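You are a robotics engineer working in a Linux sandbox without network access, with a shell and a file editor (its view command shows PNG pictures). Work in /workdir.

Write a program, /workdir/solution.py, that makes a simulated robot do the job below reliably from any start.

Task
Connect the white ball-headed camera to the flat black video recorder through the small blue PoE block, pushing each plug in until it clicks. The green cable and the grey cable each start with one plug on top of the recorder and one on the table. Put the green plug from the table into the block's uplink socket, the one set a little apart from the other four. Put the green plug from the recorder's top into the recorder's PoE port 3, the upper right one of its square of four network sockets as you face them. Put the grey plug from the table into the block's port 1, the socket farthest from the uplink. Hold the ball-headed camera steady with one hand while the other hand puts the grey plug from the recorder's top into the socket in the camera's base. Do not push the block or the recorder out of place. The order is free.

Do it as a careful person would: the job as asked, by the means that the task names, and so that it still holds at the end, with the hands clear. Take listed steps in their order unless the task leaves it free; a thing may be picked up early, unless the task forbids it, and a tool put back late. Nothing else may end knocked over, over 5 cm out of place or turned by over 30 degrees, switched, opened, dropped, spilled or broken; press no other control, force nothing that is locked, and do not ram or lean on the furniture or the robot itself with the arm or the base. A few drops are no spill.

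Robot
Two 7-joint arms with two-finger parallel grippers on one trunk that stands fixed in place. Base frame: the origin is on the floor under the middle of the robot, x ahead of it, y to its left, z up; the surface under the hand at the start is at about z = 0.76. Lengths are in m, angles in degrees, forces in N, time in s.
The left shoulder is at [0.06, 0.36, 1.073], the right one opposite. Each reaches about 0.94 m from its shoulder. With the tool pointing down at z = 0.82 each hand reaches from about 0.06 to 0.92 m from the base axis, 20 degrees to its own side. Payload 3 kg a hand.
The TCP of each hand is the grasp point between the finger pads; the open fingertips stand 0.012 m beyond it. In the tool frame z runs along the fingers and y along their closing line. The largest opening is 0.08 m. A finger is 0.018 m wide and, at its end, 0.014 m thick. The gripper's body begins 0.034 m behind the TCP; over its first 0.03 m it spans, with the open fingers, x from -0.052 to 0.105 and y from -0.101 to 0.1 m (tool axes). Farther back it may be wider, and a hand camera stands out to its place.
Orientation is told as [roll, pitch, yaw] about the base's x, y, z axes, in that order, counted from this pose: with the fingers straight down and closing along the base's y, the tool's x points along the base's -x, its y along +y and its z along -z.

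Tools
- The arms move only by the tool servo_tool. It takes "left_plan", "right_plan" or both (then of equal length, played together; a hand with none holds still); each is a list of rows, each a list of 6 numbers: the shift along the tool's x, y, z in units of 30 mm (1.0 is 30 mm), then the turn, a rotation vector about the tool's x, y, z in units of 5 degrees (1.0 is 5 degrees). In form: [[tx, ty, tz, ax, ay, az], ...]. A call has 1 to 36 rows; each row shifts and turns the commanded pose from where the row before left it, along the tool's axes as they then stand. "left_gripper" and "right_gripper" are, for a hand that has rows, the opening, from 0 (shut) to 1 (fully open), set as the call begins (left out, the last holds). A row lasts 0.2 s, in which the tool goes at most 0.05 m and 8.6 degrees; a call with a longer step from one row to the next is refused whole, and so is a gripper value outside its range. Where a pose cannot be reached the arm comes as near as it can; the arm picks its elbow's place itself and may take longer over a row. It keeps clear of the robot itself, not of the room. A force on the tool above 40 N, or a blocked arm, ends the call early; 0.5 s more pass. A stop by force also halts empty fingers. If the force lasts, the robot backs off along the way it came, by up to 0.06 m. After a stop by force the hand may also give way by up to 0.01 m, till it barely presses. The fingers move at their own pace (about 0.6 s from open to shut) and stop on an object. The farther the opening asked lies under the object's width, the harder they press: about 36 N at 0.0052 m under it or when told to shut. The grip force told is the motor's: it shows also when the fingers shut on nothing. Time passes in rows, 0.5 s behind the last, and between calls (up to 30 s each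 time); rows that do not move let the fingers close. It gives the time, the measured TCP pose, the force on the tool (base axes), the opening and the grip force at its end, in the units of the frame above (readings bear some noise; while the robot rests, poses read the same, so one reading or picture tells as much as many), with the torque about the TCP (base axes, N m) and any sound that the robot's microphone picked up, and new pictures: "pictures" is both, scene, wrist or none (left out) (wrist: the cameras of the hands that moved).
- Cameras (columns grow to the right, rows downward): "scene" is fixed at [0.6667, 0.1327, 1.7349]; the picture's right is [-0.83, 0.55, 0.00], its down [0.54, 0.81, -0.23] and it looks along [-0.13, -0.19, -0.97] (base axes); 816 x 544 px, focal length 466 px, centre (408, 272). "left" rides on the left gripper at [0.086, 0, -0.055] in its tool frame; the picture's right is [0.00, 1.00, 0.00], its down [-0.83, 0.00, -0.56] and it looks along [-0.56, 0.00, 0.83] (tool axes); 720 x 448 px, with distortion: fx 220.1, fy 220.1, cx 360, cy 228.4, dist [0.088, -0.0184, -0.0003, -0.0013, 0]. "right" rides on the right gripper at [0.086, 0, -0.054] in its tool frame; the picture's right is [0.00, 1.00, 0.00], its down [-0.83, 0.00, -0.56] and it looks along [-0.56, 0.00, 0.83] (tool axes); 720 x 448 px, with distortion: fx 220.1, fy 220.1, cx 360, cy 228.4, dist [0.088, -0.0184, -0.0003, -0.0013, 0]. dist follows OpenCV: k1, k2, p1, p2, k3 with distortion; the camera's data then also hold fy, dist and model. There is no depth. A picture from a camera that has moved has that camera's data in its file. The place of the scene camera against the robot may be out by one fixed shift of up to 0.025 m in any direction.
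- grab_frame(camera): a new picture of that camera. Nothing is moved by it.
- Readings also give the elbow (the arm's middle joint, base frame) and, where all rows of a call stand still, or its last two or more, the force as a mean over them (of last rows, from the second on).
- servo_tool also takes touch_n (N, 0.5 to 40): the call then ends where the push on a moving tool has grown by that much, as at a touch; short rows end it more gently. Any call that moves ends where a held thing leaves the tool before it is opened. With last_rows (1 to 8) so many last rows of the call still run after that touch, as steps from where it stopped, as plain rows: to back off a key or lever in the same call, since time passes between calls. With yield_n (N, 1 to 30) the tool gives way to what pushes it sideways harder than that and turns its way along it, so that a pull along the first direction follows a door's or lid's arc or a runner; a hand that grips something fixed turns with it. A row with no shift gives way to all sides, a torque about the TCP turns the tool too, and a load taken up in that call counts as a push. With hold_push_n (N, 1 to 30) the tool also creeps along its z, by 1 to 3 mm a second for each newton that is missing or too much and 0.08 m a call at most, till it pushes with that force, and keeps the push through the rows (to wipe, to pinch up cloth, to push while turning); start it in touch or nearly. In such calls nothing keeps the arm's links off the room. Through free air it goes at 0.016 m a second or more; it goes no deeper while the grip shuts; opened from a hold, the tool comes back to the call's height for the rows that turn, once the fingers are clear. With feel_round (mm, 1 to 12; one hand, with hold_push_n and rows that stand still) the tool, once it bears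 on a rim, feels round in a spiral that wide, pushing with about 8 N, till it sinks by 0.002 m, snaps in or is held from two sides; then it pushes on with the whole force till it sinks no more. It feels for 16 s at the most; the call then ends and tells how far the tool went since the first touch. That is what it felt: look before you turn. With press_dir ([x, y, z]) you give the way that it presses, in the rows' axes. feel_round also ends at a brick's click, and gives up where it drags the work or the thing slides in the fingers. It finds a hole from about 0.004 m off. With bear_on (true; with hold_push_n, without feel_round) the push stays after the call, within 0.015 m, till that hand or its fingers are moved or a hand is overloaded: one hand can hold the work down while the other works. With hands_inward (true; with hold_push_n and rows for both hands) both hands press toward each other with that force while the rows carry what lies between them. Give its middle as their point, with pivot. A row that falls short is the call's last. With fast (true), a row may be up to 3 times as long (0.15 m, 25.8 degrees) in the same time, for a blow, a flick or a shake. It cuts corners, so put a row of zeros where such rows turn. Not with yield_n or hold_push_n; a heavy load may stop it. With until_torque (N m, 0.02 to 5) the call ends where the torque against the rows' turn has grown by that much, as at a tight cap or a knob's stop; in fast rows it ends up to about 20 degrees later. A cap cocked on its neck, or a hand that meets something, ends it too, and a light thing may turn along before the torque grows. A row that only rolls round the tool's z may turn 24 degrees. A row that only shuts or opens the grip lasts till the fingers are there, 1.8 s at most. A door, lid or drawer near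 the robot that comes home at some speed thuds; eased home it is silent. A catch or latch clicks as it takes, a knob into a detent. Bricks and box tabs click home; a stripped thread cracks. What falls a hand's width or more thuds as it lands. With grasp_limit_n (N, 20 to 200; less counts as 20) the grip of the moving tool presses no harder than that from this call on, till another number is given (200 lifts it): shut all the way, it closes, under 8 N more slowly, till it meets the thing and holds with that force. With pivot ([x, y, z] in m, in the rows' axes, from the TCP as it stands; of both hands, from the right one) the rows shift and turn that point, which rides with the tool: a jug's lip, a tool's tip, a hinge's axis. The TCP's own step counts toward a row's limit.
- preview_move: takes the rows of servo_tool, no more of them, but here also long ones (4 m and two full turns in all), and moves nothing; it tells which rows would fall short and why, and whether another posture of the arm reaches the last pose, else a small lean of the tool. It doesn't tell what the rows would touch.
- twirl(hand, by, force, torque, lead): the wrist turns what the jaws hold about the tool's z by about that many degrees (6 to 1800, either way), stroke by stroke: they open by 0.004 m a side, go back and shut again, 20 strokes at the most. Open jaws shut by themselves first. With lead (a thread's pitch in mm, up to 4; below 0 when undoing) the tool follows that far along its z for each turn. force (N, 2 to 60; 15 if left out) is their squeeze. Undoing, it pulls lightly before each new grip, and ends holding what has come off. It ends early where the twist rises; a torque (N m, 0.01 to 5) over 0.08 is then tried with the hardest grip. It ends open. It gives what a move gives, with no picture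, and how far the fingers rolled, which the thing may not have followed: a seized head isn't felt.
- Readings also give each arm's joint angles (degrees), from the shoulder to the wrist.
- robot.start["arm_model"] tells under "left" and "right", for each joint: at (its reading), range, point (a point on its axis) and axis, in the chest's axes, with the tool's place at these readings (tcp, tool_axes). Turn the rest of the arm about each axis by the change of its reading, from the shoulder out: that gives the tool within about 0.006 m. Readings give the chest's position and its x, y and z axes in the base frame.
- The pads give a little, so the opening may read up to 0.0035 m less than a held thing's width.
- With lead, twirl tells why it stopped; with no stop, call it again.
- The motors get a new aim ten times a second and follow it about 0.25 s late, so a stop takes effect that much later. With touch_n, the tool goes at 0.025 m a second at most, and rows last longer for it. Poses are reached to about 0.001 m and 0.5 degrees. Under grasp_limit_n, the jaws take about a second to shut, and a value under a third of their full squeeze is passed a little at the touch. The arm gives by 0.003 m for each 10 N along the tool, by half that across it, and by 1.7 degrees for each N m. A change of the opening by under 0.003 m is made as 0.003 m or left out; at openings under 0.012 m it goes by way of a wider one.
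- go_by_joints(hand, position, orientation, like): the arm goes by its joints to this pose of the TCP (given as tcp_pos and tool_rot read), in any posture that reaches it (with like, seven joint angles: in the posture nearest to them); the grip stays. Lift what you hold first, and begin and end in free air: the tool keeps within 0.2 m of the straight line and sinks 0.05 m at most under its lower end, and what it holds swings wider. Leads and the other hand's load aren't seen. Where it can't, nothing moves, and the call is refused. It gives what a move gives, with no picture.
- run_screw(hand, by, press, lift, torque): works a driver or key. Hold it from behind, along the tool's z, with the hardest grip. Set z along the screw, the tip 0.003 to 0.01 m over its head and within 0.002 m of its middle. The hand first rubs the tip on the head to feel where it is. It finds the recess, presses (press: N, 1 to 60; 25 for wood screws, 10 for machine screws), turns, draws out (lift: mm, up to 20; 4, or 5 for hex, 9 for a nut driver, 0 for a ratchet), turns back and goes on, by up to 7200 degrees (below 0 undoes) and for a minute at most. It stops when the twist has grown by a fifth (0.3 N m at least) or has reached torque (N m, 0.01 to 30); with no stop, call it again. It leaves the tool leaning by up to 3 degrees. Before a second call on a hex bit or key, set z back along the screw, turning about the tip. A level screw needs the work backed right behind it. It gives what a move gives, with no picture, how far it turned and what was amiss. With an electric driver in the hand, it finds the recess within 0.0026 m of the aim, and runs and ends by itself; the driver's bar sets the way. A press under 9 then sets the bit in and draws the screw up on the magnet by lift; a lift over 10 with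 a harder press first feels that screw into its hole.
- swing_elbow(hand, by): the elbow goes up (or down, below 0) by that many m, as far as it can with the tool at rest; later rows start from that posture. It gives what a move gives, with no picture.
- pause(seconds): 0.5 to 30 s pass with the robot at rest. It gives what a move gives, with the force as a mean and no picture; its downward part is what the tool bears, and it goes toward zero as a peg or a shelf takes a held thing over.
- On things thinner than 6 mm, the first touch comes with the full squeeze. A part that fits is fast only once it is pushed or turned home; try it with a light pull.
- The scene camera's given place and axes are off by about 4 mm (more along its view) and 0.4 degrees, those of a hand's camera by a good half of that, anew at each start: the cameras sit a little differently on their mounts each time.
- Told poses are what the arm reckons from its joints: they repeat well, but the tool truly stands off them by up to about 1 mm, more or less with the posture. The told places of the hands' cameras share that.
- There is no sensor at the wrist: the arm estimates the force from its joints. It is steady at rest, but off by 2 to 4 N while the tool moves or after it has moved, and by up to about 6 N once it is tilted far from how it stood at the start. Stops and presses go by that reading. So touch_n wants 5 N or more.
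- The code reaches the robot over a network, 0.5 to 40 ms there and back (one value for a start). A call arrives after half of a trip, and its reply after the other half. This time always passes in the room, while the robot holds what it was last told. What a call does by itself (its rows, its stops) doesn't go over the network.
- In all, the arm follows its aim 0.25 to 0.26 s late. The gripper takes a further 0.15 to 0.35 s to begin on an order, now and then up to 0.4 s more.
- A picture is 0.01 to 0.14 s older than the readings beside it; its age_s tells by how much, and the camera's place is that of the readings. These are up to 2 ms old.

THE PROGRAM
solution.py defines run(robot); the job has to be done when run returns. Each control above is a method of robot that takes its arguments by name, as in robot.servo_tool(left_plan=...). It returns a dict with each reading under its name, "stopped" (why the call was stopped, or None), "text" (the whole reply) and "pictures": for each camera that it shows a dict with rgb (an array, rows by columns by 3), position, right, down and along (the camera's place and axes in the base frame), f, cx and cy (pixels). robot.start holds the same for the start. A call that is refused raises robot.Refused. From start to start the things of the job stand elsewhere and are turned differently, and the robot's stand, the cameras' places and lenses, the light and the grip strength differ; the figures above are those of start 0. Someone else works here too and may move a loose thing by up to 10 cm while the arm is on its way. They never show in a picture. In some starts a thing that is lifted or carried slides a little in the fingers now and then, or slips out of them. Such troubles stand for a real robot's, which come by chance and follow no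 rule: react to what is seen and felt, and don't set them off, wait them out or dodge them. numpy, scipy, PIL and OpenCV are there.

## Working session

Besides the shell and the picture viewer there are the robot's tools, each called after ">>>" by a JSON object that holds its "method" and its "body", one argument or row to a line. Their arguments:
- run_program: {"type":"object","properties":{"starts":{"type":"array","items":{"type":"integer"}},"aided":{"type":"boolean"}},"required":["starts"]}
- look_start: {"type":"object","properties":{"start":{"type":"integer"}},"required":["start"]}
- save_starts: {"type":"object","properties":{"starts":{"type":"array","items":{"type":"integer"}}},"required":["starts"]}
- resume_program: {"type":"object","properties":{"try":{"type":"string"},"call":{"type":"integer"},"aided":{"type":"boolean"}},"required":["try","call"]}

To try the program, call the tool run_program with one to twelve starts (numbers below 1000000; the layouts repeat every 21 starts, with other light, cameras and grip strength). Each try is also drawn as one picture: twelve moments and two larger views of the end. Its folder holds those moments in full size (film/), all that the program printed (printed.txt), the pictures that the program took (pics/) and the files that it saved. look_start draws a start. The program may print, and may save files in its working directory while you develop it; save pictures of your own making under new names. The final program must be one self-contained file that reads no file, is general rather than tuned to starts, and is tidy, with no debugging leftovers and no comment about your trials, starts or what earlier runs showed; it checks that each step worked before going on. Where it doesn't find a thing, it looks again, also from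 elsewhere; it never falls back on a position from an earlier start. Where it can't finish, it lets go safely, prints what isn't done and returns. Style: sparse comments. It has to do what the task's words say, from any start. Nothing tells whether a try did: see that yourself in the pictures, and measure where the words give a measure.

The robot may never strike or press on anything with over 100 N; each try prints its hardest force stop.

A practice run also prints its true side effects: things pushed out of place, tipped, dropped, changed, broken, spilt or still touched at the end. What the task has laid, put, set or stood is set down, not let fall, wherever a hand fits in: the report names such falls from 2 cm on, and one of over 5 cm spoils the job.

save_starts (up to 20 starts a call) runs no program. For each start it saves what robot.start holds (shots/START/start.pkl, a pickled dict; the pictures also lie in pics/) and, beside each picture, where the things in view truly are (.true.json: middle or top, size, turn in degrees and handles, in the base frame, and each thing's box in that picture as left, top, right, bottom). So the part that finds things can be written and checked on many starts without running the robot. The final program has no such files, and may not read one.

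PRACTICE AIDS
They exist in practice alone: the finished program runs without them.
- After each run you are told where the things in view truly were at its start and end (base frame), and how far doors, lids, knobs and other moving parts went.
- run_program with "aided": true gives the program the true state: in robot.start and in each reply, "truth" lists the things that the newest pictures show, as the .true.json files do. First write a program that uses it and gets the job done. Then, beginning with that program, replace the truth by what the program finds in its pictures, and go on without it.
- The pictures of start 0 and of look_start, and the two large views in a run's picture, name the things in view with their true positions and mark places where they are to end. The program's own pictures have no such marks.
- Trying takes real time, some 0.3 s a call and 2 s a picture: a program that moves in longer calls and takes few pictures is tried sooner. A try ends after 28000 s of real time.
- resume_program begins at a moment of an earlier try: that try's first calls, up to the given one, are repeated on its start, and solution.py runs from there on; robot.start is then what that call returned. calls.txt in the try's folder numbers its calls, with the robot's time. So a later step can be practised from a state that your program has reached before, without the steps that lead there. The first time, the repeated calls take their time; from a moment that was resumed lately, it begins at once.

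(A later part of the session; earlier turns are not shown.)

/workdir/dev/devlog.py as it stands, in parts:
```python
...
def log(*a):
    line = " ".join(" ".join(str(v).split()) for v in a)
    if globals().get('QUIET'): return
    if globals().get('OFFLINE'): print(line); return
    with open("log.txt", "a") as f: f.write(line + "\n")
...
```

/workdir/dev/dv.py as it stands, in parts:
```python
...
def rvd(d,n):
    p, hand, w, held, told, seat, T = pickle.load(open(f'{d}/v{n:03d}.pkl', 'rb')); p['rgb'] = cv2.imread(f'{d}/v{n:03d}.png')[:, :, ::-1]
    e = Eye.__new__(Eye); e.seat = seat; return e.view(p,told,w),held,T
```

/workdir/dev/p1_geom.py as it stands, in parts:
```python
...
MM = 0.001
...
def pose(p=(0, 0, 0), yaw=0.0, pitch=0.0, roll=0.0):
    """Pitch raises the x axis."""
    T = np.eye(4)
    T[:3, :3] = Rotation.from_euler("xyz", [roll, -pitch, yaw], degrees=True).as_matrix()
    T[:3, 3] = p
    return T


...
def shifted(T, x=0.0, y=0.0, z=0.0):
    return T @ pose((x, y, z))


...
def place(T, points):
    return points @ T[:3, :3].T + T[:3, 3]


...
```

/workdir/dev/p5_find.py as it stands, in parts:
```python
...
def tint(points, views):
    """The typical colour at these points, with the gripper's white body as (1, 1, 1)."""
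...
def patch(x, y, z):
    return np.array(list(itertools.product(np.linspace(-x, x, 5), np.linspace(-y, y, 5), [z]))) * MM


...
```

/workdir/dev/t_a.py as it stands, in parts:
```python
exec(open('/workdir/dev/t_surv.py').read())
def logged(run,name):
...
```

```bash
cd /workdir; cat dev/p4_models.py dev/p5_find.py
```

```text
# ---------------------------------------------------------------- the things

TABLE = 0.76
RECORDER_HEIGHT = 0.047
PLUG_HEIGHT = 0.005


def outline(x0, x1, y0, y1, z, pieces):
    return (edge((x0, y0 + 3, z), (x0, y1 - 3, z), EX + EZ, pieces) + edge((x1, y0 + 3, z), (x1, y1 - 3, z), -EX, pieces)
            + edge((x0 + 3, y0, z), (x1 - 3, y0, z), EY, pieces) + edge((x0 + 3, y1, z), (x1 - 3, y1, z), -EY, pieces))


def ring(centre, radius, axis, lift=0.0, pieces=28):
    axis = axis / np.linalg.norm(axis)
    u = np.cross(axis, EY + 0.01 * EX)
    u /= np.linalg.norm(u)
    turn = np.linspace(0, 2 * np.pi, pieces + 1)[:, None]
    out = np.cos(turn) * u + np.sin(turn) * np.cross(axis, u)
    points = np.array(centre) + radius * out
    return [(points[i], points[i + 1], lift * axis - (out[i] + out[i + 1]) / 2) for i in range(pieces)]


def hole(half, top, bottom):
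    return (mirrored(edge((0, half, bottom + 0.8), (0, half, 1.5), EY))
            + edge((0, -2.5, top), (0, 2.5, top), EZ) + edge((0, -5, bottom), (0, 5, bottom), -EZ, 2))


def rim(half, top, bottom):
    return (mirrored(edge((0, half, -5), (0, half, 5), -EY, 2))
            + edge((0, -6.5, top), (0, 6.5, top), -EZ, 2) + edge((0, -6.5, bottom), (0, 6.5, bottom), EZ, 2))


def set_at(edges, where, up=1):
    flip = np.array([1, 1, up])
    return [(a * flip + where, b * flip + where, bright * flip) for a, b, bright in edges]


class TurretShape(Solid):
    BASE, BASE_TOP, BALL, BALL_HEIGHT, MOUTH, HOUSING = 48.5, 22.8, 36.5, 51.5, -62.8, 14.1
    margin, depth = 1.2, 110.0

    def __init__(self):
        x, y, z = self.MOUTH, self.HOUSING, self.BASE_TOP
        super().__init__(ring((0, 0, z), self.BASE, EZ, -1) + ring((0, 0, 0), self.BASE, EZ, 1) + mirrored(
            edge((x, y, z), (-47, y, z), -EY - EZ, 2) + edge((x, y, 0), (-47, y, 0), EZ - EY, 2)
            + edge((x, y, 1), (x, y, z - 1), EX - EY, 3)
            + edge((x, 0, z), (x, y - 1, z), EX - EZ, 2) + edge((x, 0, 0), (x, y - 1, 0), EX + EZ, 2)))
        self.size = 48

    def holds(self, x, y, z):
        base = (np.hypot(x, y) < self.BASE) | (x > self.MOUTH) & (x < 0) & (abs(y) < self.HOUSING)
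        ball = x ** 2 + y ** 2 + (z - self.BALL_HEIGHT) ** 2 < self.BALL ** 2
        lens = (x + 18) ** 2 + y ** 2 + (z - self.BALL_HEIGHT - 6) ** 2 < 27 ** 2
        return base & (z > 0) & (z < self.BASE_TOP) | ball | lens


class TurretBody(TurretShape):
    """The outline of base and ball, and the rim of the dark lens barrel."""
    CENTRE, AXIS = TurretShape.BALL_HEIGHT * EZ, np.array([-0.955, 0, 0.297])

    def creases(self, eye):
        way = eye - self.CENTRE
        near = self.BALL ** 2 / (way @ way)
        ball = ring(self.CENTRE + near * way, self.BALL * np.sqrt(1 - near), way, 0, 20)
        return np.concatenate([self.edges / MM, ball])

    def seen(self, T, view):
        way = place(inv(T), view.camera[:3, 3]) / MM - self.CENTRE
        way /= np.linalg.norm(way)
        lip, root = (np.array(ring(self.CENTRE + d * self.AXIS, 21.3, self.AXIS, 0, 16)) * [[1], [1], [-1]] for d in (36, 29.6))
        lip = lip[(lip[:, 2] @ way < 0) & (self.AXIS @ way > 0.2)]
        root = root[(root[:, 2] @ way > 0) & ((root[:, 0] - self.CENTRE) @ way > 0.25 * self.BALL)]
        return np.concatenate([super().seen(T, view), lip * MM, root * MM])


class TurretFront(TurretShape):
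    """The base's outline together with the socket."""

    def __init__(self):
        super().__init__()
        x, y, z = self.MOUTH, self.HOUSING, self.BASE_TOP
        self.marks = np.array(set_at(HOLE, TURRET_SOCKET) * 2 + edge((x, 1 - y, z), (x, y - 1, z), EZ, 4)) * MM

    def seen(self, T, view):
        return np.concatenate([super().seen(T, view), self.marks])


class PlugFront(Solid):
    """The nose, the latch, the boot's front edge and its label's rim, as they show between the fingers."""

    def __init__(self):
        def top(x, y):
            return x, y, self.latch(x)
        super().__init__(mirrored(
            edge((10, 5.8, 2.7), (22, 5.8, 2.7), -EY - EZ) + edge((22.5, 3.7, 2.7), (22.5, 5.4, 2.7), -EX - EZ)
            + edge(top(22.5, 0), top(22.5, 2.7), -EX - EZ) * 2 + edge(top(13, 3.05), top(22, 3.05), -EY - EZ)
            + edge((22.5, 3.05, 3), top(22.5, 3.05), -EX - EY)
            + edge(top(4.5, 0), top(4.5, 1.4), EX - EZ) * 2 + edge(top(12.5, 2), top(12.5, 3), EX - EZ)
            + edge((12.5, 3.05, 4), top(12.5, 3.05), EX - EY) + edge((4.5, 1.6, 6), top(4.5, 1.6), EX - EY)))
        self.label = np.array(edge((-6.5, -3.4, 4.95), (-6.5, 3.4, 4.95), EX + EZ, 2)
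                              + edge((-8.5, -3.4, 4.7), (-8.5, 3.4, 4.7), -EX - EZ, 2)) * MM
        self.boot = np.array(edge((1, -5.5, 4.65), (1, 5.5, 4.65), EX + EZ, 2)) * MM
        self.size = 10

    def seen(self, T, view):
        x, _, z = place(inv(T), view.camera[:3, 3])
        mirrors = z < -0.29 * x
        return np.concatenate([super().seen(T, view), self.label] + ([] if mirrors else [self.boot]))

    @staticmethod
    def latch(x):
        return 4.3 + 0.16 * (22.5 - x)

    def holds(self, x, y, z):
        y = abs(y)
        latch = (z < self.latch(x)) & ((x > 12.5) & (y < 3.05) | (x > 4.5) & (y < 1.6))
        return (x > -11) & (x < 22.5) & (z > -5) & ((x < 2) & (y < 6.7) & (z < 5) | (y < 5.8) & (z < 2.7) | latch)


HOLE = hole(6.2, 5.55, -4.8)
MOUTH = Model(mirrored(edge((0, 6.2, -1), (0, 6.2, 2), EY) + edge((0, 0, 5.55), (0, 2.5, 5.55), EZ)
                       + edge((0, 3.9, 2.8), (0, 5.7, 2.8), EZ) + edge((0, 3.3, 3.2), (0, 3.3, 5.1), EY)))
NOSE = 22.5
PLUG = Model(mirrored(
    edge((6, 5.8, 2.7), (21, 5.8, 2.7), -EY, 3) + edge((-9, 6.75, 3.5), (1, 6.75, 3.5), -EY, 2)
    + edge((-12, 5.5, 1), (-22, 3.9, 0), -EY, 2) + edge((-24, 2.75, 0), (-30, 2.75, 0), -EY)
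    + edge((NOSE, 3.7, 2.7), (NOSE, 5.4, 2.7), -EX - EZ) + edge((NOSE, 0, 4.3), (NOSE, 2.6, 4.3), -EX - EZ)))
PLUG_FRONT = PlugFront()
PLUG_BOXES = (((-30, -6.5, -5), (4, 6.5, 5.5)), ((0, -6.3, -4), (NOSE, 6.3, 3.3)),
              ((4, -3.6, 0), (NOSE, 3.6, 5)), ((4, -2.2, 0), (6, 2.2, 7.8)))

UPLINK, BLOCK_PORT_1 = (-40, -43, 14.4), (-40, 47, 14.4)
BLOCK_TOP = outline(-40, 39, -63, 63, 30, 8)
BLOCK_FACE = Model(edge((-40, -60, 30), (-40, 60, 30), EZ, 8) + [
    e for y in (-43, -13, 7, 27, 47) for e in set_at(rim(8.15, 6.85, -6.85) + HOLE, (-40, y, 14.4))])

RECORDER_PORT_3 = (-143, 129, 31.2)
RECORDER_TOP = outline(-142.5, 142.5, -187.5, 187.5, 47, 20)
RECORDER_FACE = Model(set_at(
    [e for y in (0, 17) for z, up in ((0, 1), (-13.8, -1)) for e in set_at(HOLE, (0, y, z), up)]
    + edge((0, 25.2, -19), (0, 25.2, 5), -EY, 3) + edge((0, -8.2, -19), (0, -8.2, 5), EY, 3)
    + edge((0, -7, -20.4), (0, 24, -20.4), EZ, 3) + edge((0, -7, 6.6), (0, 24, 6.6), -EZ, 3)
    + edge((0, -70, 15), (0, 55, 15), EZ, 8) + edge((0, -70, -27.7), (0, 55, -27.7), EZ, 8)
    + edge((0, 55, -23), (0, 55, 10), -EY, 3), RECORDER_PORT_3))

TURRET_SOCKET = (TurretShape.MOUTH, 0, 10.5)


# ---------------------------------------------------------------- finding

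def scan(edges, views, z, yaws, step, count):
    """The places on the table where the pictures, laid out on the plane at z, best match a flat outline."""
    xs, ys = np.arange(0.3, 1.12, step), np.arange(-0.62, 0.62, step)
    grid = np.stack(np.meshgrid(xs, ys, [z], indexing="ij"), -1)[:, :, 0]
    field, weight = 0, 0
    for view in views:
        uv = view.project(grid)
        flat = cv2.GaussianBlur(np.sqrt(sample(view.grey, uv) + 10), (0, 0), 0.8)
        g = np.dstack([cv2.Sobel(flat, -1, 0, 1), cv2.Sobel(flat, -1, 1, 0)]) / 8
        g /= cv2.dilate(np.linalg.norm(g, axis=2), np.ones((5, 5)))[..., None] + 0.1
        free = cv2.erode(sample(view.free, uv), np.ones((5, 5)))
        free *= (np.linalg.norm(grid - view.camera[:3, 3], axis=2).astype(np.float32) / 0.75) ** -12
        field, weight = field + g * free[..., None], weight + free
    field = field / (weight[..., None] + 1)
    edges = np.array(edges)[:, :, :2]
    points = np.concatenate([edges[:, 0] * (1 - t) + edges[:, 1] * t for t in (0.17, 0.5, 0.83)]) * MM / step
    normals = np.tile(edges[:, 2] / np.linalg.norm(edges[:, 2], axis=1, keepdims=True), (3, 1))
    half = int(np.linalg.norm(points, axis=1).max()) + 2
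    scores = []
    for yaw in yaws:
        R = pose(yaw=yaw)[:2, :2]
        kernel = np.zeros((2 * half + 1, 2 * half + 1, 2), np.float32)
        np.add.at(kernel, tuple(np.round(points @ R.T).astype(int).T + half), normals @ R.T / len(points))
        scores.append(sum(cv2.filter2D(field[..., k], -1, kernel[..., k], borderType=cv2.BORDER_CONSTANT) for k in (0, 1)))
    best, turn = np.max(scores, 0), np.argmax(scores, 0)
    peaks = np.argwhere(best >= cv2.dilate(best, np.ones((min(half, 15),) * 2)))
    peaks = peaks[np.argsort(-best[tuple(peaks.T)])[:count]]
    return [pose((xs[i], ys[j], z), yaws[turn[i, j]]) for i, j in peaks]


def tint(points, views):
    """The typical colour at these points, with the gripper's white body as (1, 1, 1)."""
    seen = []
    for view in views:
        uv = view.project(points)
        white = np.median(view.rgb[-8:, 300:420], (0, 1)) + 1
        seen.append((sample(view.rgb, uv) / white)[sample(view.free, uv) > 0.99])
    seen = np.concatenate(seen)
    return np.median(seen, 0) + 0.01 if len(seen) > 3 else np.zeros(3)


def patch(x, y, z):
    return np.array(list(itertools.product(np.linspace(-x, x, 5), np.linspace(-y, y, 5), [z]))) * MM


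class Device:
    """A thing with sockets. Its pose has the origin on the table under its middle."""
    turns = (0,)
    least_lean, best_lean, press = 4, 14, 0.0
    pose = None

    def socket(self, where):
        return self.pose @ pose(np.array(where) * MM)

    def overlap(self, points, margin):
        """How far the points must rise to pass over the thing."""
        x, y, z = np.abs(place(inv(self.pose), points)).T / MM
        return max((((x < a + margin) & (y < b + margin)) * (h + margin - z)).max() for a, b, h in self.bulk) * MM

    def find(self, views):
        """Looks over the whole table."""
        span = (3 * self.step / MM, 0.6 * self.step / MM)
        guesses = [raised(T, -self.height) for T in scan(self.top, views, TABLE + self.height, self.yaws, self.step, 8)]
        guesses = [T for T in guesses if self.looks_right(tint(place(T, self.patch), views))]
        guesses = [search(self.body, T @ pose(yaw=turn), views, 1.0, x=span, y=span) for T in guesses for turn in self.turns]
        guesses = [(guess, 0.0) for guess, _ in sorted(guesses, key=lambda g: -g[1])[:3]]
        best, found = self.least, None
        for guess, trust in guesses + [(self.pose, 0.05)] * (self.pose is not None):
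            guess = pose((*guess[:2, 3], TABLE), heading(guess))
            for x, y, yaw in ((3, 3, 5), (45, 12, 0), (3, 3, 3)):
                guess, _ = search(self.body, guess, views, 0.8, x=(x, 1), y=(y, 1), yaw=(yaw, 1))
            T, _ = fit(self.body, guess, views, (4, 4, 1, 0, 0, 3))
            score = agreement(self.body, T[None], views, 1.0)[0] + trust
            if score > best:
                best, found = score, T
        log("find", self.name, show(found), round(best, 2))  #DEV
        if found is not None:
            self.pose = found
        return found is not None

    def track(self, views, where, reach, turn):
        """Measures the pose anew from close pictures, if the socket is within reach (mm) of where it was."""
        step = max(reach / 8, 0.5)
        guess = pose((*self.pose[:2, 3], TABLE), heading(self.pose))
        guess, _ = search(self.face, guess, views, 0.5 + step / 2, where,
                          x=(reach, 2 * step), y=(reach, step), z=(2, step), yaw=(turn, 2))
        T, share = fit(self.face, guess, views, (2, 2, 1, 0.15, 0.15, 1.5), where)
        log("track", self.name, show(T @ pose(np.array(where) * MM)), round(share, 2), len(views))  #DEV
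        if share > 0.5:
            self.pose = T
        return share > 0.5

    def centre(self, view, where):
        """Corrects the socket's place across the line of sight from the picture that also shows the plug."""
        T, share = fit(MOUTH, self.socket(where), [view], (0, 0.6, 0.6, 0, 0, 0), reaches=(1.75, 1.25))
        log("centre", show(inv(self.socket(where)) @ T)[1:3], round(share, 2))  #DEV
        if share > 0.5:
            self.pose = T @ pose(-np.array(where) * MM)

    def pushed(self, arm, where):
        """Follows the thing as a plug shoves it; a heavy or held one stays put."""


class Block(Device):
    name, height, step, least, yaws = "PoE block", 0.03, 0.003, 0.5, np.arange(-90, 90, 4)
    top, body, face, patch = BLOCK_TOP, Model(BLOCK_TOP), BLOCK_FACE, patch(30, 50, 30)
    bulk = [(40, 63, 30)]
    press = 0.7

    @staticmethod
    def looks_right(c):
        return c[2] > 1.22 * c[0]

    def pushed(self, arm, where):
        view = arm.look()
        arm.hide_plug(view)
        guess, _ = search(self.face, self.pose, [view], 0.5, where, x=(8, 1), y=(2, 0.5), yaw=(4, 1))
        self.pose, _ = fit(self.face, guess, [view], (2, 1, 0.15, 0, 0, 1.5), where)


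class Recorder(Device):
    name, height, step, least, yaws = "recorder", RECORDER_HEIGHT, 0.005, 0.36, np.arange(-90, 90, 2)
    top, body, face, patch = RECORDER_TOP, Model(RECORDER_TOP), RECORDER_FACE, patch(120, 160, 47)
    bulk = [(143, 188, 47)]

    @staticmethod
    def looks_right(c):
        return 0.7 * c.max() < c.min() and c.max() < 0.75 and c[2] < 1.1 * c[1]

    def under(self, T):
        x, y, _ = place(inv(self.pose), T[:3, 3])
        return abs(x) < 0.1425 and abs(y) < 0.1875


class Turret(Device):
    name, height, step, least, yaws, turns = "camera", 0.015, 0.003, 0.6, [0], range(0, 360, 12)
    top, body, face, patch = ring((0, 0, 0), TurretShape.BASE, EZ), TurretBody(), TurretFront(), patch(20, 20, 40)
    bulk = [(38, 34, 90), (62, 48, 23)]
    least_lean, best_lean = 15, 20

    @staticmethod
    def looks_right(c):
        return c.min() > 0.5


def plug_colour(T, view):
    boot = np.array([(x, y, 4) for x in (-9, -6, -3) for y in (-4, 4)] + [(-14, 0, 3), (-18, 0, 3)]) * MM
    c = tint(place(T, boot), [view])
    if c[1] > 1.1 * max(c[0], c[2]):
        return "green"
    return "grey" if c.min() > max(0.68 * c.max(), 0.3) else None


def green_light(view, points):
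    """The brightness in the channel in which both kinds of cord stand out."""
    return np.sqrt(sample(view.rgb, view.project(points))[..., 1] + 10)


def plug_likeness(T, view):
    """The correlation of the picture with a bright plug that has a white nose and a cord."""
    x, y = np.meshgrid(np.arange(-42, 36.1, 1.5), np.arange(-12, 12.1))
    half = np.interp(x, (-23, -12, -10, 2, 3), (2.8, 5.3, 6.7, 6.7, 6))
    shape = np.clip(np.minimum(half - abs(y), NOSE + 0.5 - x) / 3 + 0.5, 0, 1)
    points = place(T, np.dstack([x, y, np.full_like(x, 2)]) * MM)
    light = green_light(view, points)
    used = (sample(view.free, view.project(points)) > 0.99) & (x >= -30)
    nose = tint(place(shifted(T, 0.014), patch(5, 3, 3)), [view])
    cord = np.median(np.ptp(light[:, x[0] < -28], axis=0))
    if used.mean() < 0.6 or nose[1] > 1.28 * nose[0] or cord < 0.3 * np.ptp(light):
        return 0.0
    return np.corrcoef(shape[used], light[used])[0, 1]


def fit_plug(guess, views, reach, turn):
    """The plug's pose, a score up to 1 and its colour, from the nearest picture that shows the place."""
    view = min(views, key=lambda view: apart(view.camera, guess) - sample(view.free, view.project(guess[None, :3, 3]))[0])
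    guess, _ = search(PLUG, guess, [view], 0.8, x=(reach, 1), y=(reach, 1), yaw=(turn, 2.5))
    T, _ = fit(PLUG, guess, [view], (2, 2, 0.5, 0, 0, 4))
    return T, (plug_likeness(T, view) + agreement(PLUG, T[None], [view], 0.6)[0]) / 2, plug_colour(T, view)


def find_plugs(views, recorder):
    """Pose, score and colour of what looks like a plug on the table or on the recorder."""
    found = []
    for z in (TABLE + PLUG_HEIGHT, TABLE + RECORDER_HEIGHT + PLUG_HEIGHT):
        on_top = z > TABLE + RECORDER_HEIGHT
        for guess in scan(PLUG.edges / MM, views, z + 0.003, np.arange(0, 360, 10), 0.0016, 30):
            if recorder.under(guess) == on_top:
                found.append(fit_plug(raised(guess, -0.003), views, 4, 10))
    for T, score, colour in found: colour and score > 0.7 and log("plug", colour, show(T), round(score, 2))  #DEV
    return found

def trace_cord(plug, view):
    """Poses along the cord behind a lying plug, at those places where nothing else lies beside it."""
    probe = np.array([[(x, y, 0) for x in range(-18, -2, 3)] for y in (0, -5.5, 5.5)]) * MM
    sides = np.array([(0, side * y, 0) for side in (-1, 1) for y in range(10, 32, 2)]) * MM
    T, cord = raised(shifted(plug, -0.02), -0.002), []
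    for _ in range(30):
        ways = [T @ pose(yaw=turn) for turn in range(-30, 31, 3)]
        light = green_light(view, np.array([place(way, probe) for way in ways])).mean(2)
        ridge = light[:, 0] - light[:, 1:].mean(1)
        if ridge.max() < 1.0:
            break
        T = shifted(ways[ridge.argmax()], -0.008)
        if np.ptp(green_light(view, place(T, sides))) < 0.7 * ridge.max():
            cord.append(T)
    return cord
```

```bash
cd /workdir; cat dev/p6_arm.py; cat dev/build.py; cat dev/dv.py; cat dev/t_held.py; cat dev/x6.py; cat dev/x5.py; cat dev/rs.py
```

```text
# ---------------------------------------------------------------- the arms

class Trouble(Exception):
    """A step did not work."""


class Rig:
    """The robot and its latest readings."""

    def __init__(self, robot):
        self.robot, self.reading, self.clicks = robot, robot.start, 0

    def servo(self, **arguments):
        try:
            self.reading = self.robot.servo_tool(**arguments)
        except self.robot.Refused as refusal:
            raise Trouble(f"a move was refused: {refusal}")
        self.clicks += "snap" in str(self.reading.get("heard", ""))
        return not self.reading["stopped"]


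class Arm:
    FLANGE, WRIST_OFFSET, REACH = 0.207, 0.088, 0.712
    GRIP_POINT = (-4, 0, 0)
    BODY = np.array([(x, y, -34) for x in (-52, -10, 35) for y in range(-100, 101, 25)]
                    + [(x, y, -38) for x in (70, 105) for y in (-22, 22)]) * MM
    UNDERSIDE = np.vstack([BODY, np.array([(x, y, 12) for x in (-25, 9) for y in (-30, 0, 30)]) * MM])

    def __init__(self, rig, hand):
        self.rig, self.hand = rig, hand
        self.side = 1 if hand == "left" else -1
        self.shoulder = np.add(rig.reading["chest position"], rig.reading["arm_model"][hand]["point"][0])
        self.eye = Eye(rig.reading["pictures"][hand], self.at(), self.width())
        self.aim = self.at()
        self.held, self.least_lean, self.steadies = None, 0, False

    @classmethod
    def hull(cls, opening):
        """Points on the body and on the outside of the fingers."""
        h = 40 * opening
        fingers = [(x, side * y, z) for x in (-9, 9) for side in (-1, 1) for y, z in ((h + 14, 12), (h + 26, -19))]
        return np.vstack([cls.BODY, np.array(fingers) * MM])

    def at(self):
        roll, pitch, yaw = self.rig.reading[self.hand + "_tool_rot"]
        return tool(self.rig.reading[self.hand + "_tcp_pos"], yaw, -pitch, roll)

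    def width(self):
        return self.rig.reading[self.hand + "_width"]

    def empty(self):
        return self.width() < 0.009

    def force(self):
        return np.array(self.rig.reading[self.hand + "_force"])

    def reaches(self, T):
        way = place(T, -self.FLANGE * EZ) - self.shoulder
        along = way @ T[:3, 2]
        return np.hypot(along, np.sqrt(way @ way - along ** 2) - self.WRIST_OFFSET) < self.REACH

    def stance(self, T):
        """Place, yaw, lean and roll, with the yaw counted the way round that the wrist can turn."""
        yaw, lean, roll = angles(T @ tool())
        middle = -60 * self.side
        return np.r_[T[:3, 3], middle + wrap(yaw - middle), lean, roll]

    def between(self, start, goal, pace):
        a, b = self.stance(start), self.stance(goal)
        count = int(1.6 * max(apart(start, goal) / pace, np.linalg.norm((b - a)[3:]) / 8)) + 1
        eased = (1 - np.cos(np.linspace(0, np.pi, count + 1)[1:])) / 2
        return [tool(v[:3], *v[3:]) for v in a + eased[:, None] * (b - a)]

    def row(self, goal):
        """The servo counts in tenths of a millimetre, so the aim is kept in such steps too."""
        step = inv(self.aim) @ goal
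        shift, turn = step[:3, 3].round(4), Rotation.from_matrix(step[:3, :3]).as_rotvec(degrees=True).round(1)
        step[:3, 3], step[:3, :3] = shift, Rotation.from_rotvec(turn, degrees=True).as_matrix()
        self.aim = self.aim @ step
        return np.r_[shift / 0.03, turn / 5].tolist()

    def go(self, *goals, pace=0.045, grip=None, rest=0, **options):
        """Moves through the poses and tells whether the hand arrived."""
        path = (self.aim,) + goals
        rows = [self.row(T) for A, B in zip(path, path[1:]) for T in self.between(A, B, pace)] + [[0.0] * 6] * rest
        if grip is not None:
            options[self.hand + "_gripper"] = grip
        ran = all(self.rig.servo(**{self.hand + "_plan": rows[i:i + 36]}, **options) for i in range(0, len(rows), 36))
        arrived = ran and apart(self.at(), self.aim) < 0.008 and turn_between(self.at(), self.aim) < 3
        log("go", self.hand, self.rig.reading["t"], self.stance(path[-1]) * [1e3, 1e3, 1e3, 1, 1, 1], "err", (self.at() - path[-1])[:3, 3] / MM, round(turn_between(self.at(), self.aim), 1), "F", self.force(), self.width(), self.rig.reading[self.hand + "_grasp_force"], self.rig.reading["stopped"] or "", self.rig.reading.get("heard", ""), "" if arrived else "SHORT", [l for l in self.rig.reading["text"].splitlines() if not l.startswith(("t:", "left", "right", "chest", "heard"))] or "")  #DEV
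        if not arrived:
            self.aim = self.at()
        if self.held is not None and self.empty():
            raise Trouble("the plug slipped out of the fingers")
        return arrived

    def move(self, *goals, **options):
        """Moves through free air; where the hand comes to rest corrects the reckoning of its aim."""
        if not self.go(*goals, **options):
            raise Trouble(f"the {self.hand} hand was stopped on its way")
        if options.get("rest") and "touch_n" not in options and np.linalg.norm(self.force()) < 6:
            miss = inv(self.aim) @ self.at()
            turn = Rotation.from_matrix(miss[:3, :3]).as_rotvec()
            miss[:3, 3] *= 1.0 if np.linalg.norm(miss[:3, 3]) > 0.0015 else 0.3
            miss[:3, :3] = Rotation.from_rotvec(turn * (1.0 if np.linalg.norm(turn) > 0.02 else 0.2)).as_matrix()
            self.aim = self.aim @ miss

    def travel(self, goal, height, **options):
        self.move(at_least(self.aim, height), at_least(goal, height), goal, **options)

    def fingers(self, opening):
        self.go(grip=opening, rest=4)

    def park(self):
        with contextlib.suppress(Trouble):
            self.travel(tool((0.45, 0.42 * self.side, 1.0)), 0.95)

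    def lean_on_plug(self):
        return angles(inv(self.held) @ tool())[1]

    def slant(self):
        """How far the held plug's nose has to point up for the hand to keep its least lean."""
        return self.least_lean - self.lean_on_plug()

    def holding(self, plug):
        """The hand's pose that puts the held plug's nose where it is at this pose."""
        return plug @ nudges((0, 0, 0, 0, max(self.slant(), 0), 0), NOSE * EX)[0] @ inv(self.held)

    def look(self):
        picture = self.rig.robot.grab_frame(camera=self.hand)
        dump(self, picture)  #DEV
        return self.eye.view(picture["pictures"][self.hand], self.at(), self.width())

    def look_at_plug(self, view, least=0.7):
        """Measures how the plug sits in the fingers; tells whether it was made out."""
        before, pivot = view.hand @ self.held, self.GRIP_POINT
        guesses = [search(PLUG_FRONT, before @ nudges((0, 0, 0, 0, pitch, 0), pivot)[0], [view], 0.6, pivot,
                          y=(0.5, 0.5), z=(6, 0.5), pitch=(3, 1)) for pitch in range(-30, 31, 6)]
        guess, score = max(guesses, key=lambda g: g[1] - 0.003 * turn_between(g[0], before) - 12 * apart(g[0], before))
        T, share = fit(PLUG_FRONT, guess, [view], (0, 0.4, 0.5, 0, 2, 0.3), pivot, (1.5, 1.25))
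        log("held", show(inv(before) @ T), "nose", place(inv(before) @ T, NOSE * MM * EX) / MM - NOSE * EX, round(score, 2), round(share, 2))  #DEV
        if share > least:
            self.held = inv(view.hand) @ T
        self.hide_plug(view)
        return share > least

    def hide_plug(self, view):
        for low, high in PLUG_BOXES:
            view.cover(place(view.hand @ self.held, corners(low, high)))


import glob, sys
parts = [open(f).read() for f in sorted(glob.glob('/workdir/dev/p[0-9]_*.py'))]
if 'final' in sys.argv:
    text = ''.join(l for l in ''.join(parts).splitlines(True) if not l.rstrip().endswith('#DEV'))
else:
    extra = [open('/workdir/dev/' + a).read() for a in sys.argv[1:]]
    text = parts[0] + open('/workdir/dev/devlog.py').read() + ''.join(parts[1:]) + '\n\n'.join([''] + extra)
compile(text, 'solution.py', 'exec')
open('/workdir/solution.py', 'w').write(text)
print(len(text.splitlines()), 'lines')
import pickle, json, glob, sys, time
import re
for _f in sorted(glob.glob('/workdir/dev/p[0-9]_*.py')): exec(compile(open(_f).read(), _f, 'exec'))
def toolpose(l, h):
    T = np.eye(4); T[:3, 3] = l[h + '_tcp_pos']; T[:3, :3] = Rotation.from_euler('xyz', l[h + '_tool_rot'], degrees=True).as_matrix() @ DOWN
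    return T
def load(f):
    r, l = pickle.load(open('/workdir/runs/' + f + '.pkl', 'rb'))
    h = list(r['pictures'])[0]
    return r['pictures'][h], h, l, {t['name']: t for t in r.get('truth', [])}
def start(s):
    d = pickle.load(open(f'/workdir/shots/{s}/start.pkl', 'rb'))
    T = {}
    for c in ['scene', 'left', 'right']:
        for t in json.load(open(f'/workdir/shots/{s}/pics/000_{c}.true.json'))['things']: T[t['name']] = t
    return d, T
def tpose(t): return pose(t['centre'], t['yaw'] + 90)
def draw(view, items, centre, w, h, s, g=0.8):
    x, y = int(centre[0] - w / 2), int(centre[1] - h / 2)
    M = np.array([[s, 0, -s * x], [0, s, -s * y]], float)
    im = cv2.warpAffine((255 * (view.rgb[:, :, ::-1] / 255.) ** g).astype(np.uint8), M, (int(w * s), int(h * s)), flags=cv2.INTER_CUBIC)
    for model, T, col in items:
        m, hf, n = in_picture(model.seen(T, view), T, view)
        for a, b in zip(m - hf, m + hf):
            cv2.line(im, tuple(np.round((a - [x, y]) * s * 16).astype(int)), tuple(np.round((b - [x, y]) * s * 16).astype(int)), col, 1, cv2.LINE_AA, 4)
    return np.ascontiguousarray(im[::-1, ::-1])
def sheet(ims, nc, name='a'):
    ims = list(ims)
    while len(ims) % nc: ims.append(0 * ims[0])
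    cv2.imwrite(f'/workdir/view/{name}.png', np.vstack([np.hstack(ims[i:i + nc]) for i in range(0, len(ims), nc)]))
def rect(v, T, w, h, res=1e-4, g=0.7, grid=0.005):
    U, V = np.meshgrid((np.arange(round(w / res)) * res - w / 2), (h / 2 - np.arange(round(h / res)) * res))
    uv = v.project(place(T, np.dstack([U, V, 0 * U])))
    im = np.clip(sample(v.rgb, uv, cv2.INTER_CUBIC)[:, :, ::-1], 0, 255)
    im = (255 * (im / 255.) ** g).astype(np.uint8)
    if grid:
        for k in range(-40, 41):
            for j in range(-40, 41):
                cv2.circle(im, (int(round((k * grid + w / 2) / res)), int(round((h / 2 - j * grid) / res))), 1 if k and j else 2, (0, 0, 255) if k and j else (0, 255, 255), -1)
    return im
np.set_printoptions(suppress=True, precision=2, linewidth=200)
_eyes = {}
def eye(s, h):
    if (s, h) not in _eyes:
        d, _ = start(s); _eyes[s, h] = Eye(d['pictures'][h], toolpose(d, h), d[h + '_width'])
    return _eyes[s, h]
def cv(f):
    """calibrated view, last reading, truth"""
    p, h, l, t = load(f)
    s = int(re.search(r'start(\d+)', f).group(1))
    d, _ = start(s); told = inv(toolpose(d, h)) @ View.told_camera(d['pictures'][h])
    return eye(s, h).view(p, View.told_camera(p) @ inv(told), l[h + '_width']), l, t
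FACE=np.eye(4); FACE[:3,:3]=np.array([[0,0,-1],[-1,0,0],[0,1,0]],float)
def bundle(make, par, free, sets, slack, its=4, reach=1.5, quiet=False):
    """sets: list of [T, views]; tunes the named parameters."""
    from scipy.optimize import least_squares
    Ts = [s[0] for s in sets]
    for it in range(its):
        m = make(par); obs = []; Q = []
        for i, (T, views) in enumerate(sets):
            F, sc = fit(m, Ts[i], views, slack); Ts[i] = F
            D = inv(T) @ F; Q.append(np.r_[D[:3, 3] / MM, angles(D), sc])
            for v in views:
                e = m.seen(F, v); idx = [int(np.argmin(np.abs(m.edges - k).sum((1, 2)))) for k in e]
                tg, n, wt, fr = find_edges(e, F, v, reach)
                obs.append((i, idx, tg, n, wt, v))
        q0 = np.array(Q)[:, [0, 1, 2, 5, 4, 3]]; sl = np.maximum(np.array(slack, float), 1e-3)
        def f(x, full=False):
            p = dict(par); p.update(zip(free, x[:len(free)])); mm = make(p); out = []
            q = x[len(free):].reshape(-1, 6); P = [sets[i][0] @ nudges(q[i])[0] for i in range(len(sets))]
            R = np.full((len(obs), len(mm.edges)), np.nan); W = R.copy()
            for j, (i, idx, tg, n, wt, v) in enumerate(obs):
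                r = ((in_picture(mm.edges[idx], P[i], v)[0] - tg) * n).sum(1); out.append(r * np.sqrt(wt) / .25)
                R[j, idx] = np.where(wt > .1, r, np.nan); W[j, idx] = wt
            if full: return R, W
            return np.concatenate(out + [(q / sl).ravel(), (x[:len(free)] - [par[k] for k in free]) / 3])
        r = least_squares(f, np.r_[[par[k] for k in free], q0.ravel()], loss='cauchy', f_scale=1.5, max_nfev=8)
        par = dict(par); par.update({k: round(float(x), 2) for k, x in zip(free, r.x)})
        print({k: par[k] for k in free})
    R, W = f(r.x, True)
    import warnings; warnings.simplefilter('ignore')
    if not quiet: print(np.array(Q)); print('med', np.nanmedian(R, 0), '\nmad', np.nanmedian(np.abs(R), 0), '\nw', np.nanmean(W, 0))
    return par, Ts
OFFLINE = True
exec(open('/workdir/dev/devlog.py').read())
def rv(run, n):
    """view n of a dev run: view, held, truth"""
    d = sorted(glob.glob(f'/workdir/runs/{run}*'))[0]
    p, hand, w, held, told, seat, T = pickle.load(open(f'{d}/v{n:03d}.pkl', 'rb'))
    p['rgb'] = cv2.imread(f'{d}/v{n:03d}.png')[:, :, ::-1]
    e = Eye.__new__(Eye); e.seat = seat
    return e.view(p, View.told_camera(p) @ inv(told) if run < '012' else told, w), held, T
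def rvd(d,n):
    p, hand, w, held, told, seat, T = pickle.load(open(f'{d}/v{n:03d}.pkl', 'rb')); p['rgb'] = cv2.imread(f'{d}/v{n:03d}.png')[:, :, ::-1]
    e = Eye.__new__(Eye); e.seat = seat; return e.view(p,told,w),held,T
exec(open('/workdir/dev/dv.py').read())
QUIET=True
class A: GRIP_POINT=Arm.GRIP_POINT; hide_plug=lambda s,v:None
import multiprocessing as mp
def one(a):
    run,n=a
    v,held,T=rv(run,n)
    if held is None or v.hand[2,3]>0.9: return
    P=v.hand@held
    c=[(np.linalg.norm(np.array(t['centre'])-P[:3,3]),nm,t) for nm,t in T.items() if nm.endswith('network plug')]
    if not c: return
    dist,nm,t=min(c,key=lambda x:x[0])
    if dist>0.03: return
    s=A(); s.held=held
    ok=Arm.look_at_plug(s,v)
    Q=v.hand@s.held
    e=place(inv(Q),v.camera[:3,3])
    return run,n,int(ok),round(np.degrees(np.arctan2(e[2]/MM-5,-e[0]/MM))),t['tilt']-90,angles(P)[1],angles(Q)[1],(place(Q,NOSE*MM*EX)-place(P,NOSE*MM*EX))[2]/MM
def pushes(d):
    L=open(d+'/log.txt').read().splitlines(); out=set()
    for a,b in zip(L,L[1:]):
        if a.startswith('PIC') and b.startswith('held'): out.add(int(a.split()[1]))
    return out
if __name__=='__main__':
    jobs=[(d.split('/')[-1],n) for r in sys.argv[1:] for d in sorted(glob.glob(f'/workdir/runs/{r}*')) for n in sorted(pushes(d))]
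    with mp.Pool(2) as p: R=[r for r in p.map(one,jobs) if r]
    pickle.dump(R,open('/tmp/held.pkl','wb'))
    E=np.array([r[2:] for r in R],float)
    old,new=E[:,3]-E[:,2],E[:,4]-E[:,2]
    old2,new2=E[:,3]-E[:,2],E[:,4]-E[:,2]
    print(len(R),'ok',E[:,0].mean())
    for lo,hi in ((0,11),(11,14),(14,17),(17,40)):
        k=(E[:,1]>=lo)&(E[:,1]<hi)&(E[:,0]>0); print(lo,hi,k.sum(),'old',np.median(old[k]).round(2),old[k].std().round(2),'new',np.median(new[k]).round(2),new[k].std().round(2),'dz',np.median(E[k,5]).round(2))
    seen=set()
    for r,e in zip(R,new):
        k=(r[0],r[2],r[4],round(e))
        if (abs(e-1)>2.5 or not r[2]) and k not in seen: seen.add(k); print(r[:5],np.array(r[5:]))
# experiment: every plug is let go once on its way
import random as _random
_dropped = set()
_carry = Job.carry
_connect = Job.connect
def connect(self, link):
    self.now = link
    _connect(self, link)
Job.connect = connect
def carry(self, arm, plug):
    if self.now.words not in _dropped and self.now.device is self.turret and np.linalg.norm(self.turret.pose[:2, 3] - (0.616, -0.022)) > 0.005:
        _dropped.add(self.now.words)
        _random.seed(float(self.rig.robot.start['left_tcp_pos'][0]) + len(_dropped))
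        f = _random.uniform(0.25, 0.8)
        goal = arm.holding(plug)
        height = max(T[2, 3] + self.rise(T) for T in [arm.aim] + arm.between(arm.aim, goal, 0.02))
        a, b = arm.stance(at_least(arm.aim, height)), arm.stance(at_least(goal, height))
        v = a + f * (b - a)
        arm.move(at_least(arm.aim, height), tool(v[:3], *v[3:]), pace=0.025)
        log("DROP", round(f, 2), show(arm.at() @ arm.held))
        arm.fingers(0.22)
        arm.fingers(0)
    _carry(self, arm, plug)
Job.carry = carry
# experiment: every plug goes in slanted by ~4.5 degrees
_line_up = Job.line_up
def line_up(self, arm, link):
    arm.least_lean = 0
    _line_up(self, arm, link)
    arm.least_lean = angles(inv(arm.held) @ tool())[1] + (4.5 if link.device is not self.block or self.block.pose[0,3] < 0.95 else 0)
    log("slant", arm.slant())
Job.line_up = line_up
import sys,glob,re
for d in sorted(sum([glob.glob(f'/workdir/runs/{a}*') for a in sys.argv[1:]],[])):
    s=int(d.split('start')[1]); out=[]; t=0; push=None
    try: L=open(d+'/log.txt').read().splitlines()
    except FileNotFoundError: continue
    for l in L+['end']:
        w=l.split()
        if w[0]=='go': t=w[2]
        if w[0]=='PUSH':
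            push=(w[1],w[w.index('shoved')+1],w[-1])
            if w[-1]!='0': out.append(f'ok@{w[1]}'+(f'/sh{push[1]}' if float(push[1])>0 else '')); push=None
        elif push and w[0] in('track','connect','TROUBLE','end','find'):
            out.append(f'miss@{push[0]}'); push=None
        if w[0]=='connect': out.append('| '+{'uplink':'U','1':'P1','3':'P3','camera':'T'}[w[-3]]+' '+w[-2][0]+w[-1])
        if w[0]=='TROUBLE': out.append(f'!!({t}s '+' '.join(w[1:])+')')
        if 'SHORT' in w: out.append(f'short({t})')
    print(d.split('/')[-1],f'L{s%21}',t,' '.join(out))
```

```bash
cd /workdir; grep -nE "^(plug|pick|connect|TROUBLE|find|PIC)" runs/024_start16/log.txt | cut -c1-200 | head -70; cat dev/t_surv.py; cat dev/devlog.py
```

```text
3:PIC 1 left 
4:PIC 2 right 
5:find PoE block [875.07 252.89 758.5 -0.07 0. 0. ] 0.87
6:find recorder [ 807.41 -272.66 758.55 34.65 0. -0. ] 0.55
7:find camera [619.84 20.74 760.03 0.23 -0. 0. ] 0.81
8:plug grey [690.08 290.15 764.96 -0.97 -0. 0. ] 0.93
9:plug green [720.38 180.72 764.94 0.75 -0. 0. ] 0.92
10:plug grey [ 668.49 -180.12 811.93 -1.13 -0. -0. ] 0.92
11:plug green [ 690.06 -305.87 811.94 34.08 0. 0. ] 0.89
12:connect the green plug from the table in the block's uplink left 14
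15:PIC 3 left [('second green plug', [720, 180, 765], 0, 91)]
16:pick [720.41 180.78 764.25 0.37 -0. -0. ] 0.91 green
22:PIC 4 left [('second green plug', [720, 180, 765], 0, 91)]
27:PIC 5 left [('second green plug', [790, 184, 810], 0, 90), ('poe block uplink port', [843, 209, 774], 0, 90), ('first blue plug', [825, 150, 765], 180, 90)]
30:PIC 6 left [('second green plug', [790, 235, 810], 0, 90), ('poe block uplink port', [843, 209, 774], 0, 90)]
35:PIC 7 left [('second green plug', [800, 209, 773], 0, 90), ('poe block uplink port', [843, 209, 774], 0, 90), ('first blue plug', [825, 150, 765], 180, 90)]
42:PIC 8 left [('second green plug', [816, 209, 773], 0, 90), ('poe block uplink port', [844, 208, 774], 1, 90), ('first blue plug', [825, 150, 765], 180, 90)]
45:PIC 9 left [('second green plug', [821, 209, 773], 0, 90), ('poe block uplink port', [844, 208, 774], 1, 90), ('first blue plug', [825, 150, 765], 180, 90)]
48:PIC 10 left [('second green plug', [827, 209, 773], 0, 90), ('poe block uplink port', [844, 209, 774], 0, 90), ('first blue plug', [825, 150, 765], 180, 90)]
56:PIC 11 left 
57:PIC 12 right 
58:find PoE block [876.58 253.22 758.42 0.15 0. 0. ] 0.92
59:find recorder [ 807.67 -272.61 758.59 34.69 0. -0. ] 0.61
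60:find camera [619.85 20.53 759.91 0.12 0. 0. ] 0.87
61:plug grey [689.84 290.36 764.96 -0.96 -0. -0. ] 0.93
62:plug green [825.8 209.79 764.95 2.76 -0. 0. ] 0.83
63:plug grey [ 667.98 -180.2 811.87 -1.05 -0. -0. ] 0.91
64:plug green [ 690.36 -306. 811.91 33.85 0. 0. ] 0.89
65:connect the grey plug from the table in the block's port 1 left 14
68:PIC 13 left [('second grey plug', [690, 290, 765], 0, 89)]
69:pick [690.02 290.5 763.99 0.07 -0. 0. ] 0.94 None
70:TROUBLE the plug is not where it seemed to be
77:PIC 14 left 
78:PIC 15 right 
79:find PoE block [875.56 252.65 759.19 0.29 -0. 0. ] 0.92
80:find recorder [ 808. -272.41 758.76 34.77 0. -0. ] 0.63
81:find camera [619.41 20.33 760.26 0.15 0. 0. ] 0.87
82:plug grey [689.89 289.95 764.97 -0.78 -0. 0. ] 0.93
83:plug green [827.84 208.66 765.04 0.2 -0. -0. ] 0.85
84:plug grey [ 668.81 -180.23 811.9 -0.96 -0. -0. ] 0.92
85:plug green [ 690.64 -306.09 811.9 34.15 0. 0. ] 0.89
86:connect the green plug from the recorder in its port 3 right 14
89:PIC 16 right [('first green plug', [691, -306, 813], 35, 94)]
90:pick [ 691.48 -305.46 811.59 35.14 0. 0. ] 0.86 green
96:PIC 17 right [('first green plug', [691, -306, 813], 35, 94)]
101:PIC 18 right [('first green plug', [594, -294, 827], 35, 90), ('third poe port', [625, -244, 791], 35, 90)]
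104:PIC 19 right [('first green plug', [566, -253, 827], 35, 90), ('third poe port', [625, -244, 791], 35, 90)]
109:PIC 20 right [('first green plug', [589, -270, 791], 35, 90), ('third poe port', [625, -244, 791], 35, 90)]
127:PIC 21 left 
128:PIC 22 right 
129:find PoE block [876.18 252.84 758.58 0.25 -0. 0. ] 0.93
130:find recorder [ 806.25 -270.98 759.62 34.68 -0. 0. ] 0.56
131:find camera [619.46 20.29 760.1 0.12 0. -0. ] 0.88
132:plug grey [689.3 290.02 764.96 -0.86 -0. 0. ] 0.93
133:plug grey [ 668.65 -180.14 811.85 -0.85 -0. -0. ] 0.92
134:connect the grey plug from the recorder in the camera right 20
137:PIC 23 right [('first grey plug', [670, -180, 812], 0, 89)]
138:pick [ 669.3 -179.7 810.84 -0.35 -0. -0. ] 0.91 grey
144:PIC 24 right [('third poe port', [625, -244, 791], 35, 90), ('first grey plug', [670, -180, 812], 0, 89)]
151:TROUBLE the plug slipped out of the fingers
158:PIC 25 left 
159:PIC 26 right 
160:find PoE block [875.98 253.12 758.95 0.12 -0. 0. ] 0.92
161:find recorder [ 807.89 -272.51 758.35 34.8 0. -0. ] 0.6
162:find camera [619.62 20.63 760.14 0.17 0. 0. ] 0.87
163:plug grey [689.37 290.06 764.96 -0.84 -0. 0. ] 0.92
164:plug green [827.29 209.19 765.05 1.12 -0. -0. ] 0.84
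165:plug grey [636.07 -63.94 764.95 23.18 0. -0. ] 0.84
166:connect the grey plug from the table in the block's port 1 left 14
169:PIC 27 left [('second grey plug', [690, 290, 765], 0, 89)]
exec(open('/workdir/dev/dv.py').read())
QUIET=True
import multiprocessing as mp, os
cv2.setNumThreads(1)
def surveys(*runs):
    out=[]
    for d in sorted(sum([glob.glob(f'/workdir/runs/{r}*') for r in runs],[])):
        L=open(d+'/log.txt').read().splitlines()
        for a,b in zip(L,L[1:]):
            if a.startswith('PIC') and b.startswith('PIC') and 'left' in a and 'right' in b: out.append((d.split('/')[-1],int(a.split()[1])))
    return out
def load_survey(run,n):
    (a,_,T),(b,_,U)=rvd('/workdir/runs/'+run,n),rvd('/workdir/runs/'+run,n+1)
    T=dict(T); T.update(U)
    return [a,b],T
def true_plugs(T):
    return {n:t for n,t in T.items() if n.endswith('network plug') and ('green' in n or 'grey' in n)}
import json as _json
np.set_printoptions(suppress=True, precision=2, linewidth=250)
_LOG = []
def show(T):
    return None if T is None else np.r_[T[:3, 3] / MM, angles(T)]
def log(*a):
    line = " ".join(" ".join(str(v).split()) for v in a)
    if globals().get('QUIET'): return
    if globals().get('OFFLINE'): print(line); return
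    with open("log.txt", "a") as f: f.write(line + "\n")
_N = [0]
def dump(arm, picture):
    import pickle
    _N[0] += 1
    p = picture["pictures"][arm.hand]
    T = {t["name"]: t for t in picture.get("truth", [])}
    cv2.imwrite(f"v{_N[0]:03d}.png", p["rgb"][:, :, ::-1])
    pickle.dump(({k: v for k, v in p.items() if k != "rgb"}, arm.hand, arm.width(), arm.held, arm.at(), arm.eye.seat, T), open(f"v{_N[0]:03d}.pkl", "wb"))
    c = arm.at()[:3, 3]
    near = [(n.replace("network ", "").replace("turret ", ""), [round(1000 * x) for x in t["centre"]], round(t["yaw"] + 90), t["tilt"]) for n, t in T.items()
            if "yaw" in t and n.endswith(("plug", "port")) and np.linalg.norm(np.array(t["centre"]) - c) < 0.085]
    log("PIC", _N[0], arm.hand, near or "")
```

```bash
cd /workdir; cat > dev/t_col.py <<'E'
exec(open('/workdir/dev/t_surv.py').read())
def picks(d):
    L=open(d+'/log.txt').read().splitlines()
    return [(int(a.split()[1]),b) for a,b in zip(L,L[1:]) if a.startswith('PIC') and b.startswith('pick')]
def one(a):
    d,n,b=a
    v,_,T=rvd(d,n)
    q=[float(x) for x in b[b.index('[')+1:b.index(']')].split()]
    P=pose(np.array(q[:3])*MM,q[3])
    c=[(np.linalg.norm(np.array(t['centre'])-P[:3,3]),nm) for nm,t in T.items() if nm.endswith('network plug')]
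    if not c or min(c)[0]>0.008: return
    boot = np.array([(x, y, 4) for x in (-9, -6, -3) for y in (-4, 4)] + [(-14, 0, 3), (-18, 0, 3)]) * MM
    col=tint(place(P,boot),[v]); nose=tint(place(shifted(P, 0.014), patch(5, 3, 3)), [v])
    return d.split('/')[-1],n,min(c)[1].split()[1],col,nose,np.median(v.rgb[-8:, 300:420], (0, 1))
jobs=[(d,n,b) for r in sys.argv[1:] for d in sorted(glob.glob(f'/workdir/runs/{r}*')) for n,b in picks(d)]
with mp.Pool(2) as p: R=[r for r in p.map(one,jobs) if r]
G=[r for r in R if r[2]=='grey']
print(len(G))
for r in sorted(G,key=lambda r:r[3].min())[:12]: print(*r)
print()
for r in sorted(G,key=lambda r:r[3].min()/r[3].max())[:8]: print(*r)
print()
for r in sorted([r for r in R if r[2]=='green'],key=lambda r:r[3][1]/max(r[3][0],r[3][2]))[:5]: print(*r)
E
python3 dev/t_col.py 018 019 02
```

```text
183
023_start14 36 grey [0.85 0.82 0.74] [0.98 0.97 0.95] [244. 245. 244.]
020_start8 35 grey [0.98 0.95 0.88] [1.35 1.4  1.54] [170. 160. 140.]
021_start1 49 grey [1.01 0.99 0.92] [1.48 1.53 1.67] [166. 155. 134.]
019_start8 52 grey [1.1  1.06 0.99] [1.42 1.42 1.49] [149. 140. 119.]
019_start8 58 grey [1.1  1.05 1.  ] [1.42 1.42 1.49] [149. 140. 119.]
020_start10 60 grey [1.1  1.08 1.  ] [1.3  1.31 1.33] [168. 162. 149.]
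019_start8 55 grey [1.11 1.07 1.01] [1.43 1.42 1.51] [155. 146. 125.]
022_start42 48 grey [1.1  1.09 1.03] [1.31 1.33 1.38] [173. 174. 157.]
022_start42 42 grey [1.12 1.09 1.04] [1.32 1.32 1.41] [187. 188. 170.]
023_start14 39 grey [1.11 1.1  1.05] [1.22 1.24 1.3 ] [181.5 178.5 168.5]
024_start3 71 grey [1.15 1.12 1.05] [1.3  1.36 1.4 ] [194. 177. 157.]
022_start42 45 grey [1.15 1.13 1.07] [1.31 1.31 1.37] [179. 181. 163.]

024_start16 58 grey [3.55 4.26 5.74] [3.55 4.26 5.77] [71. 59. 43.]
024_start16 34 grey [3.87 4.63 5.95] [3.87 4.63 6.39] [65. 54. 38.]
024_start16 71 grey [4.12 4.95 6.31] [4.12 4.87 6.52] [61. 50. 36.]
024_start16 45 grey [4.25 4.95 6.36] [4.26 5.01 6.84] [58. 48. 34.]
024_start16 13 grey [3.65 4.32 5.43] [3.65 4.33 5.87] [69. 58. 42.]
024_start16 27 grey [3.87 4.54 5.73] [3.86 4.55 6.25] [65. 55. 39.]
019_start14 42 grey [3.45 3.89 4.68] [4.13 4.79 6.2 ] [56. 48. 36.]
022_start58 13 grey [3.99 4.45 5.33] [4.07 4.64 5.99] [61. 53. 39.]

019_start14 39 green [1.12 2.13 1.85] [2.65 3.04 3.7 ] [55. 49. 37.]
019_start14 53 green [1.   1.83 1.56] [2.46 2.94 3.46] [57. 50. 39.]
019_start14 50 green [0.72 1.37 1.16] [2.36 2.78 3.43] [57. 50. 38.]
019_start8 39 green [0.95 1.41 1.19] [1.57 1.64 1.95] [161. 155. 129.]
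020_start8 31 green [0.85 1.32 1.1 ] [1.44 1.58 1.7 ] [162. 155. 127.]
```

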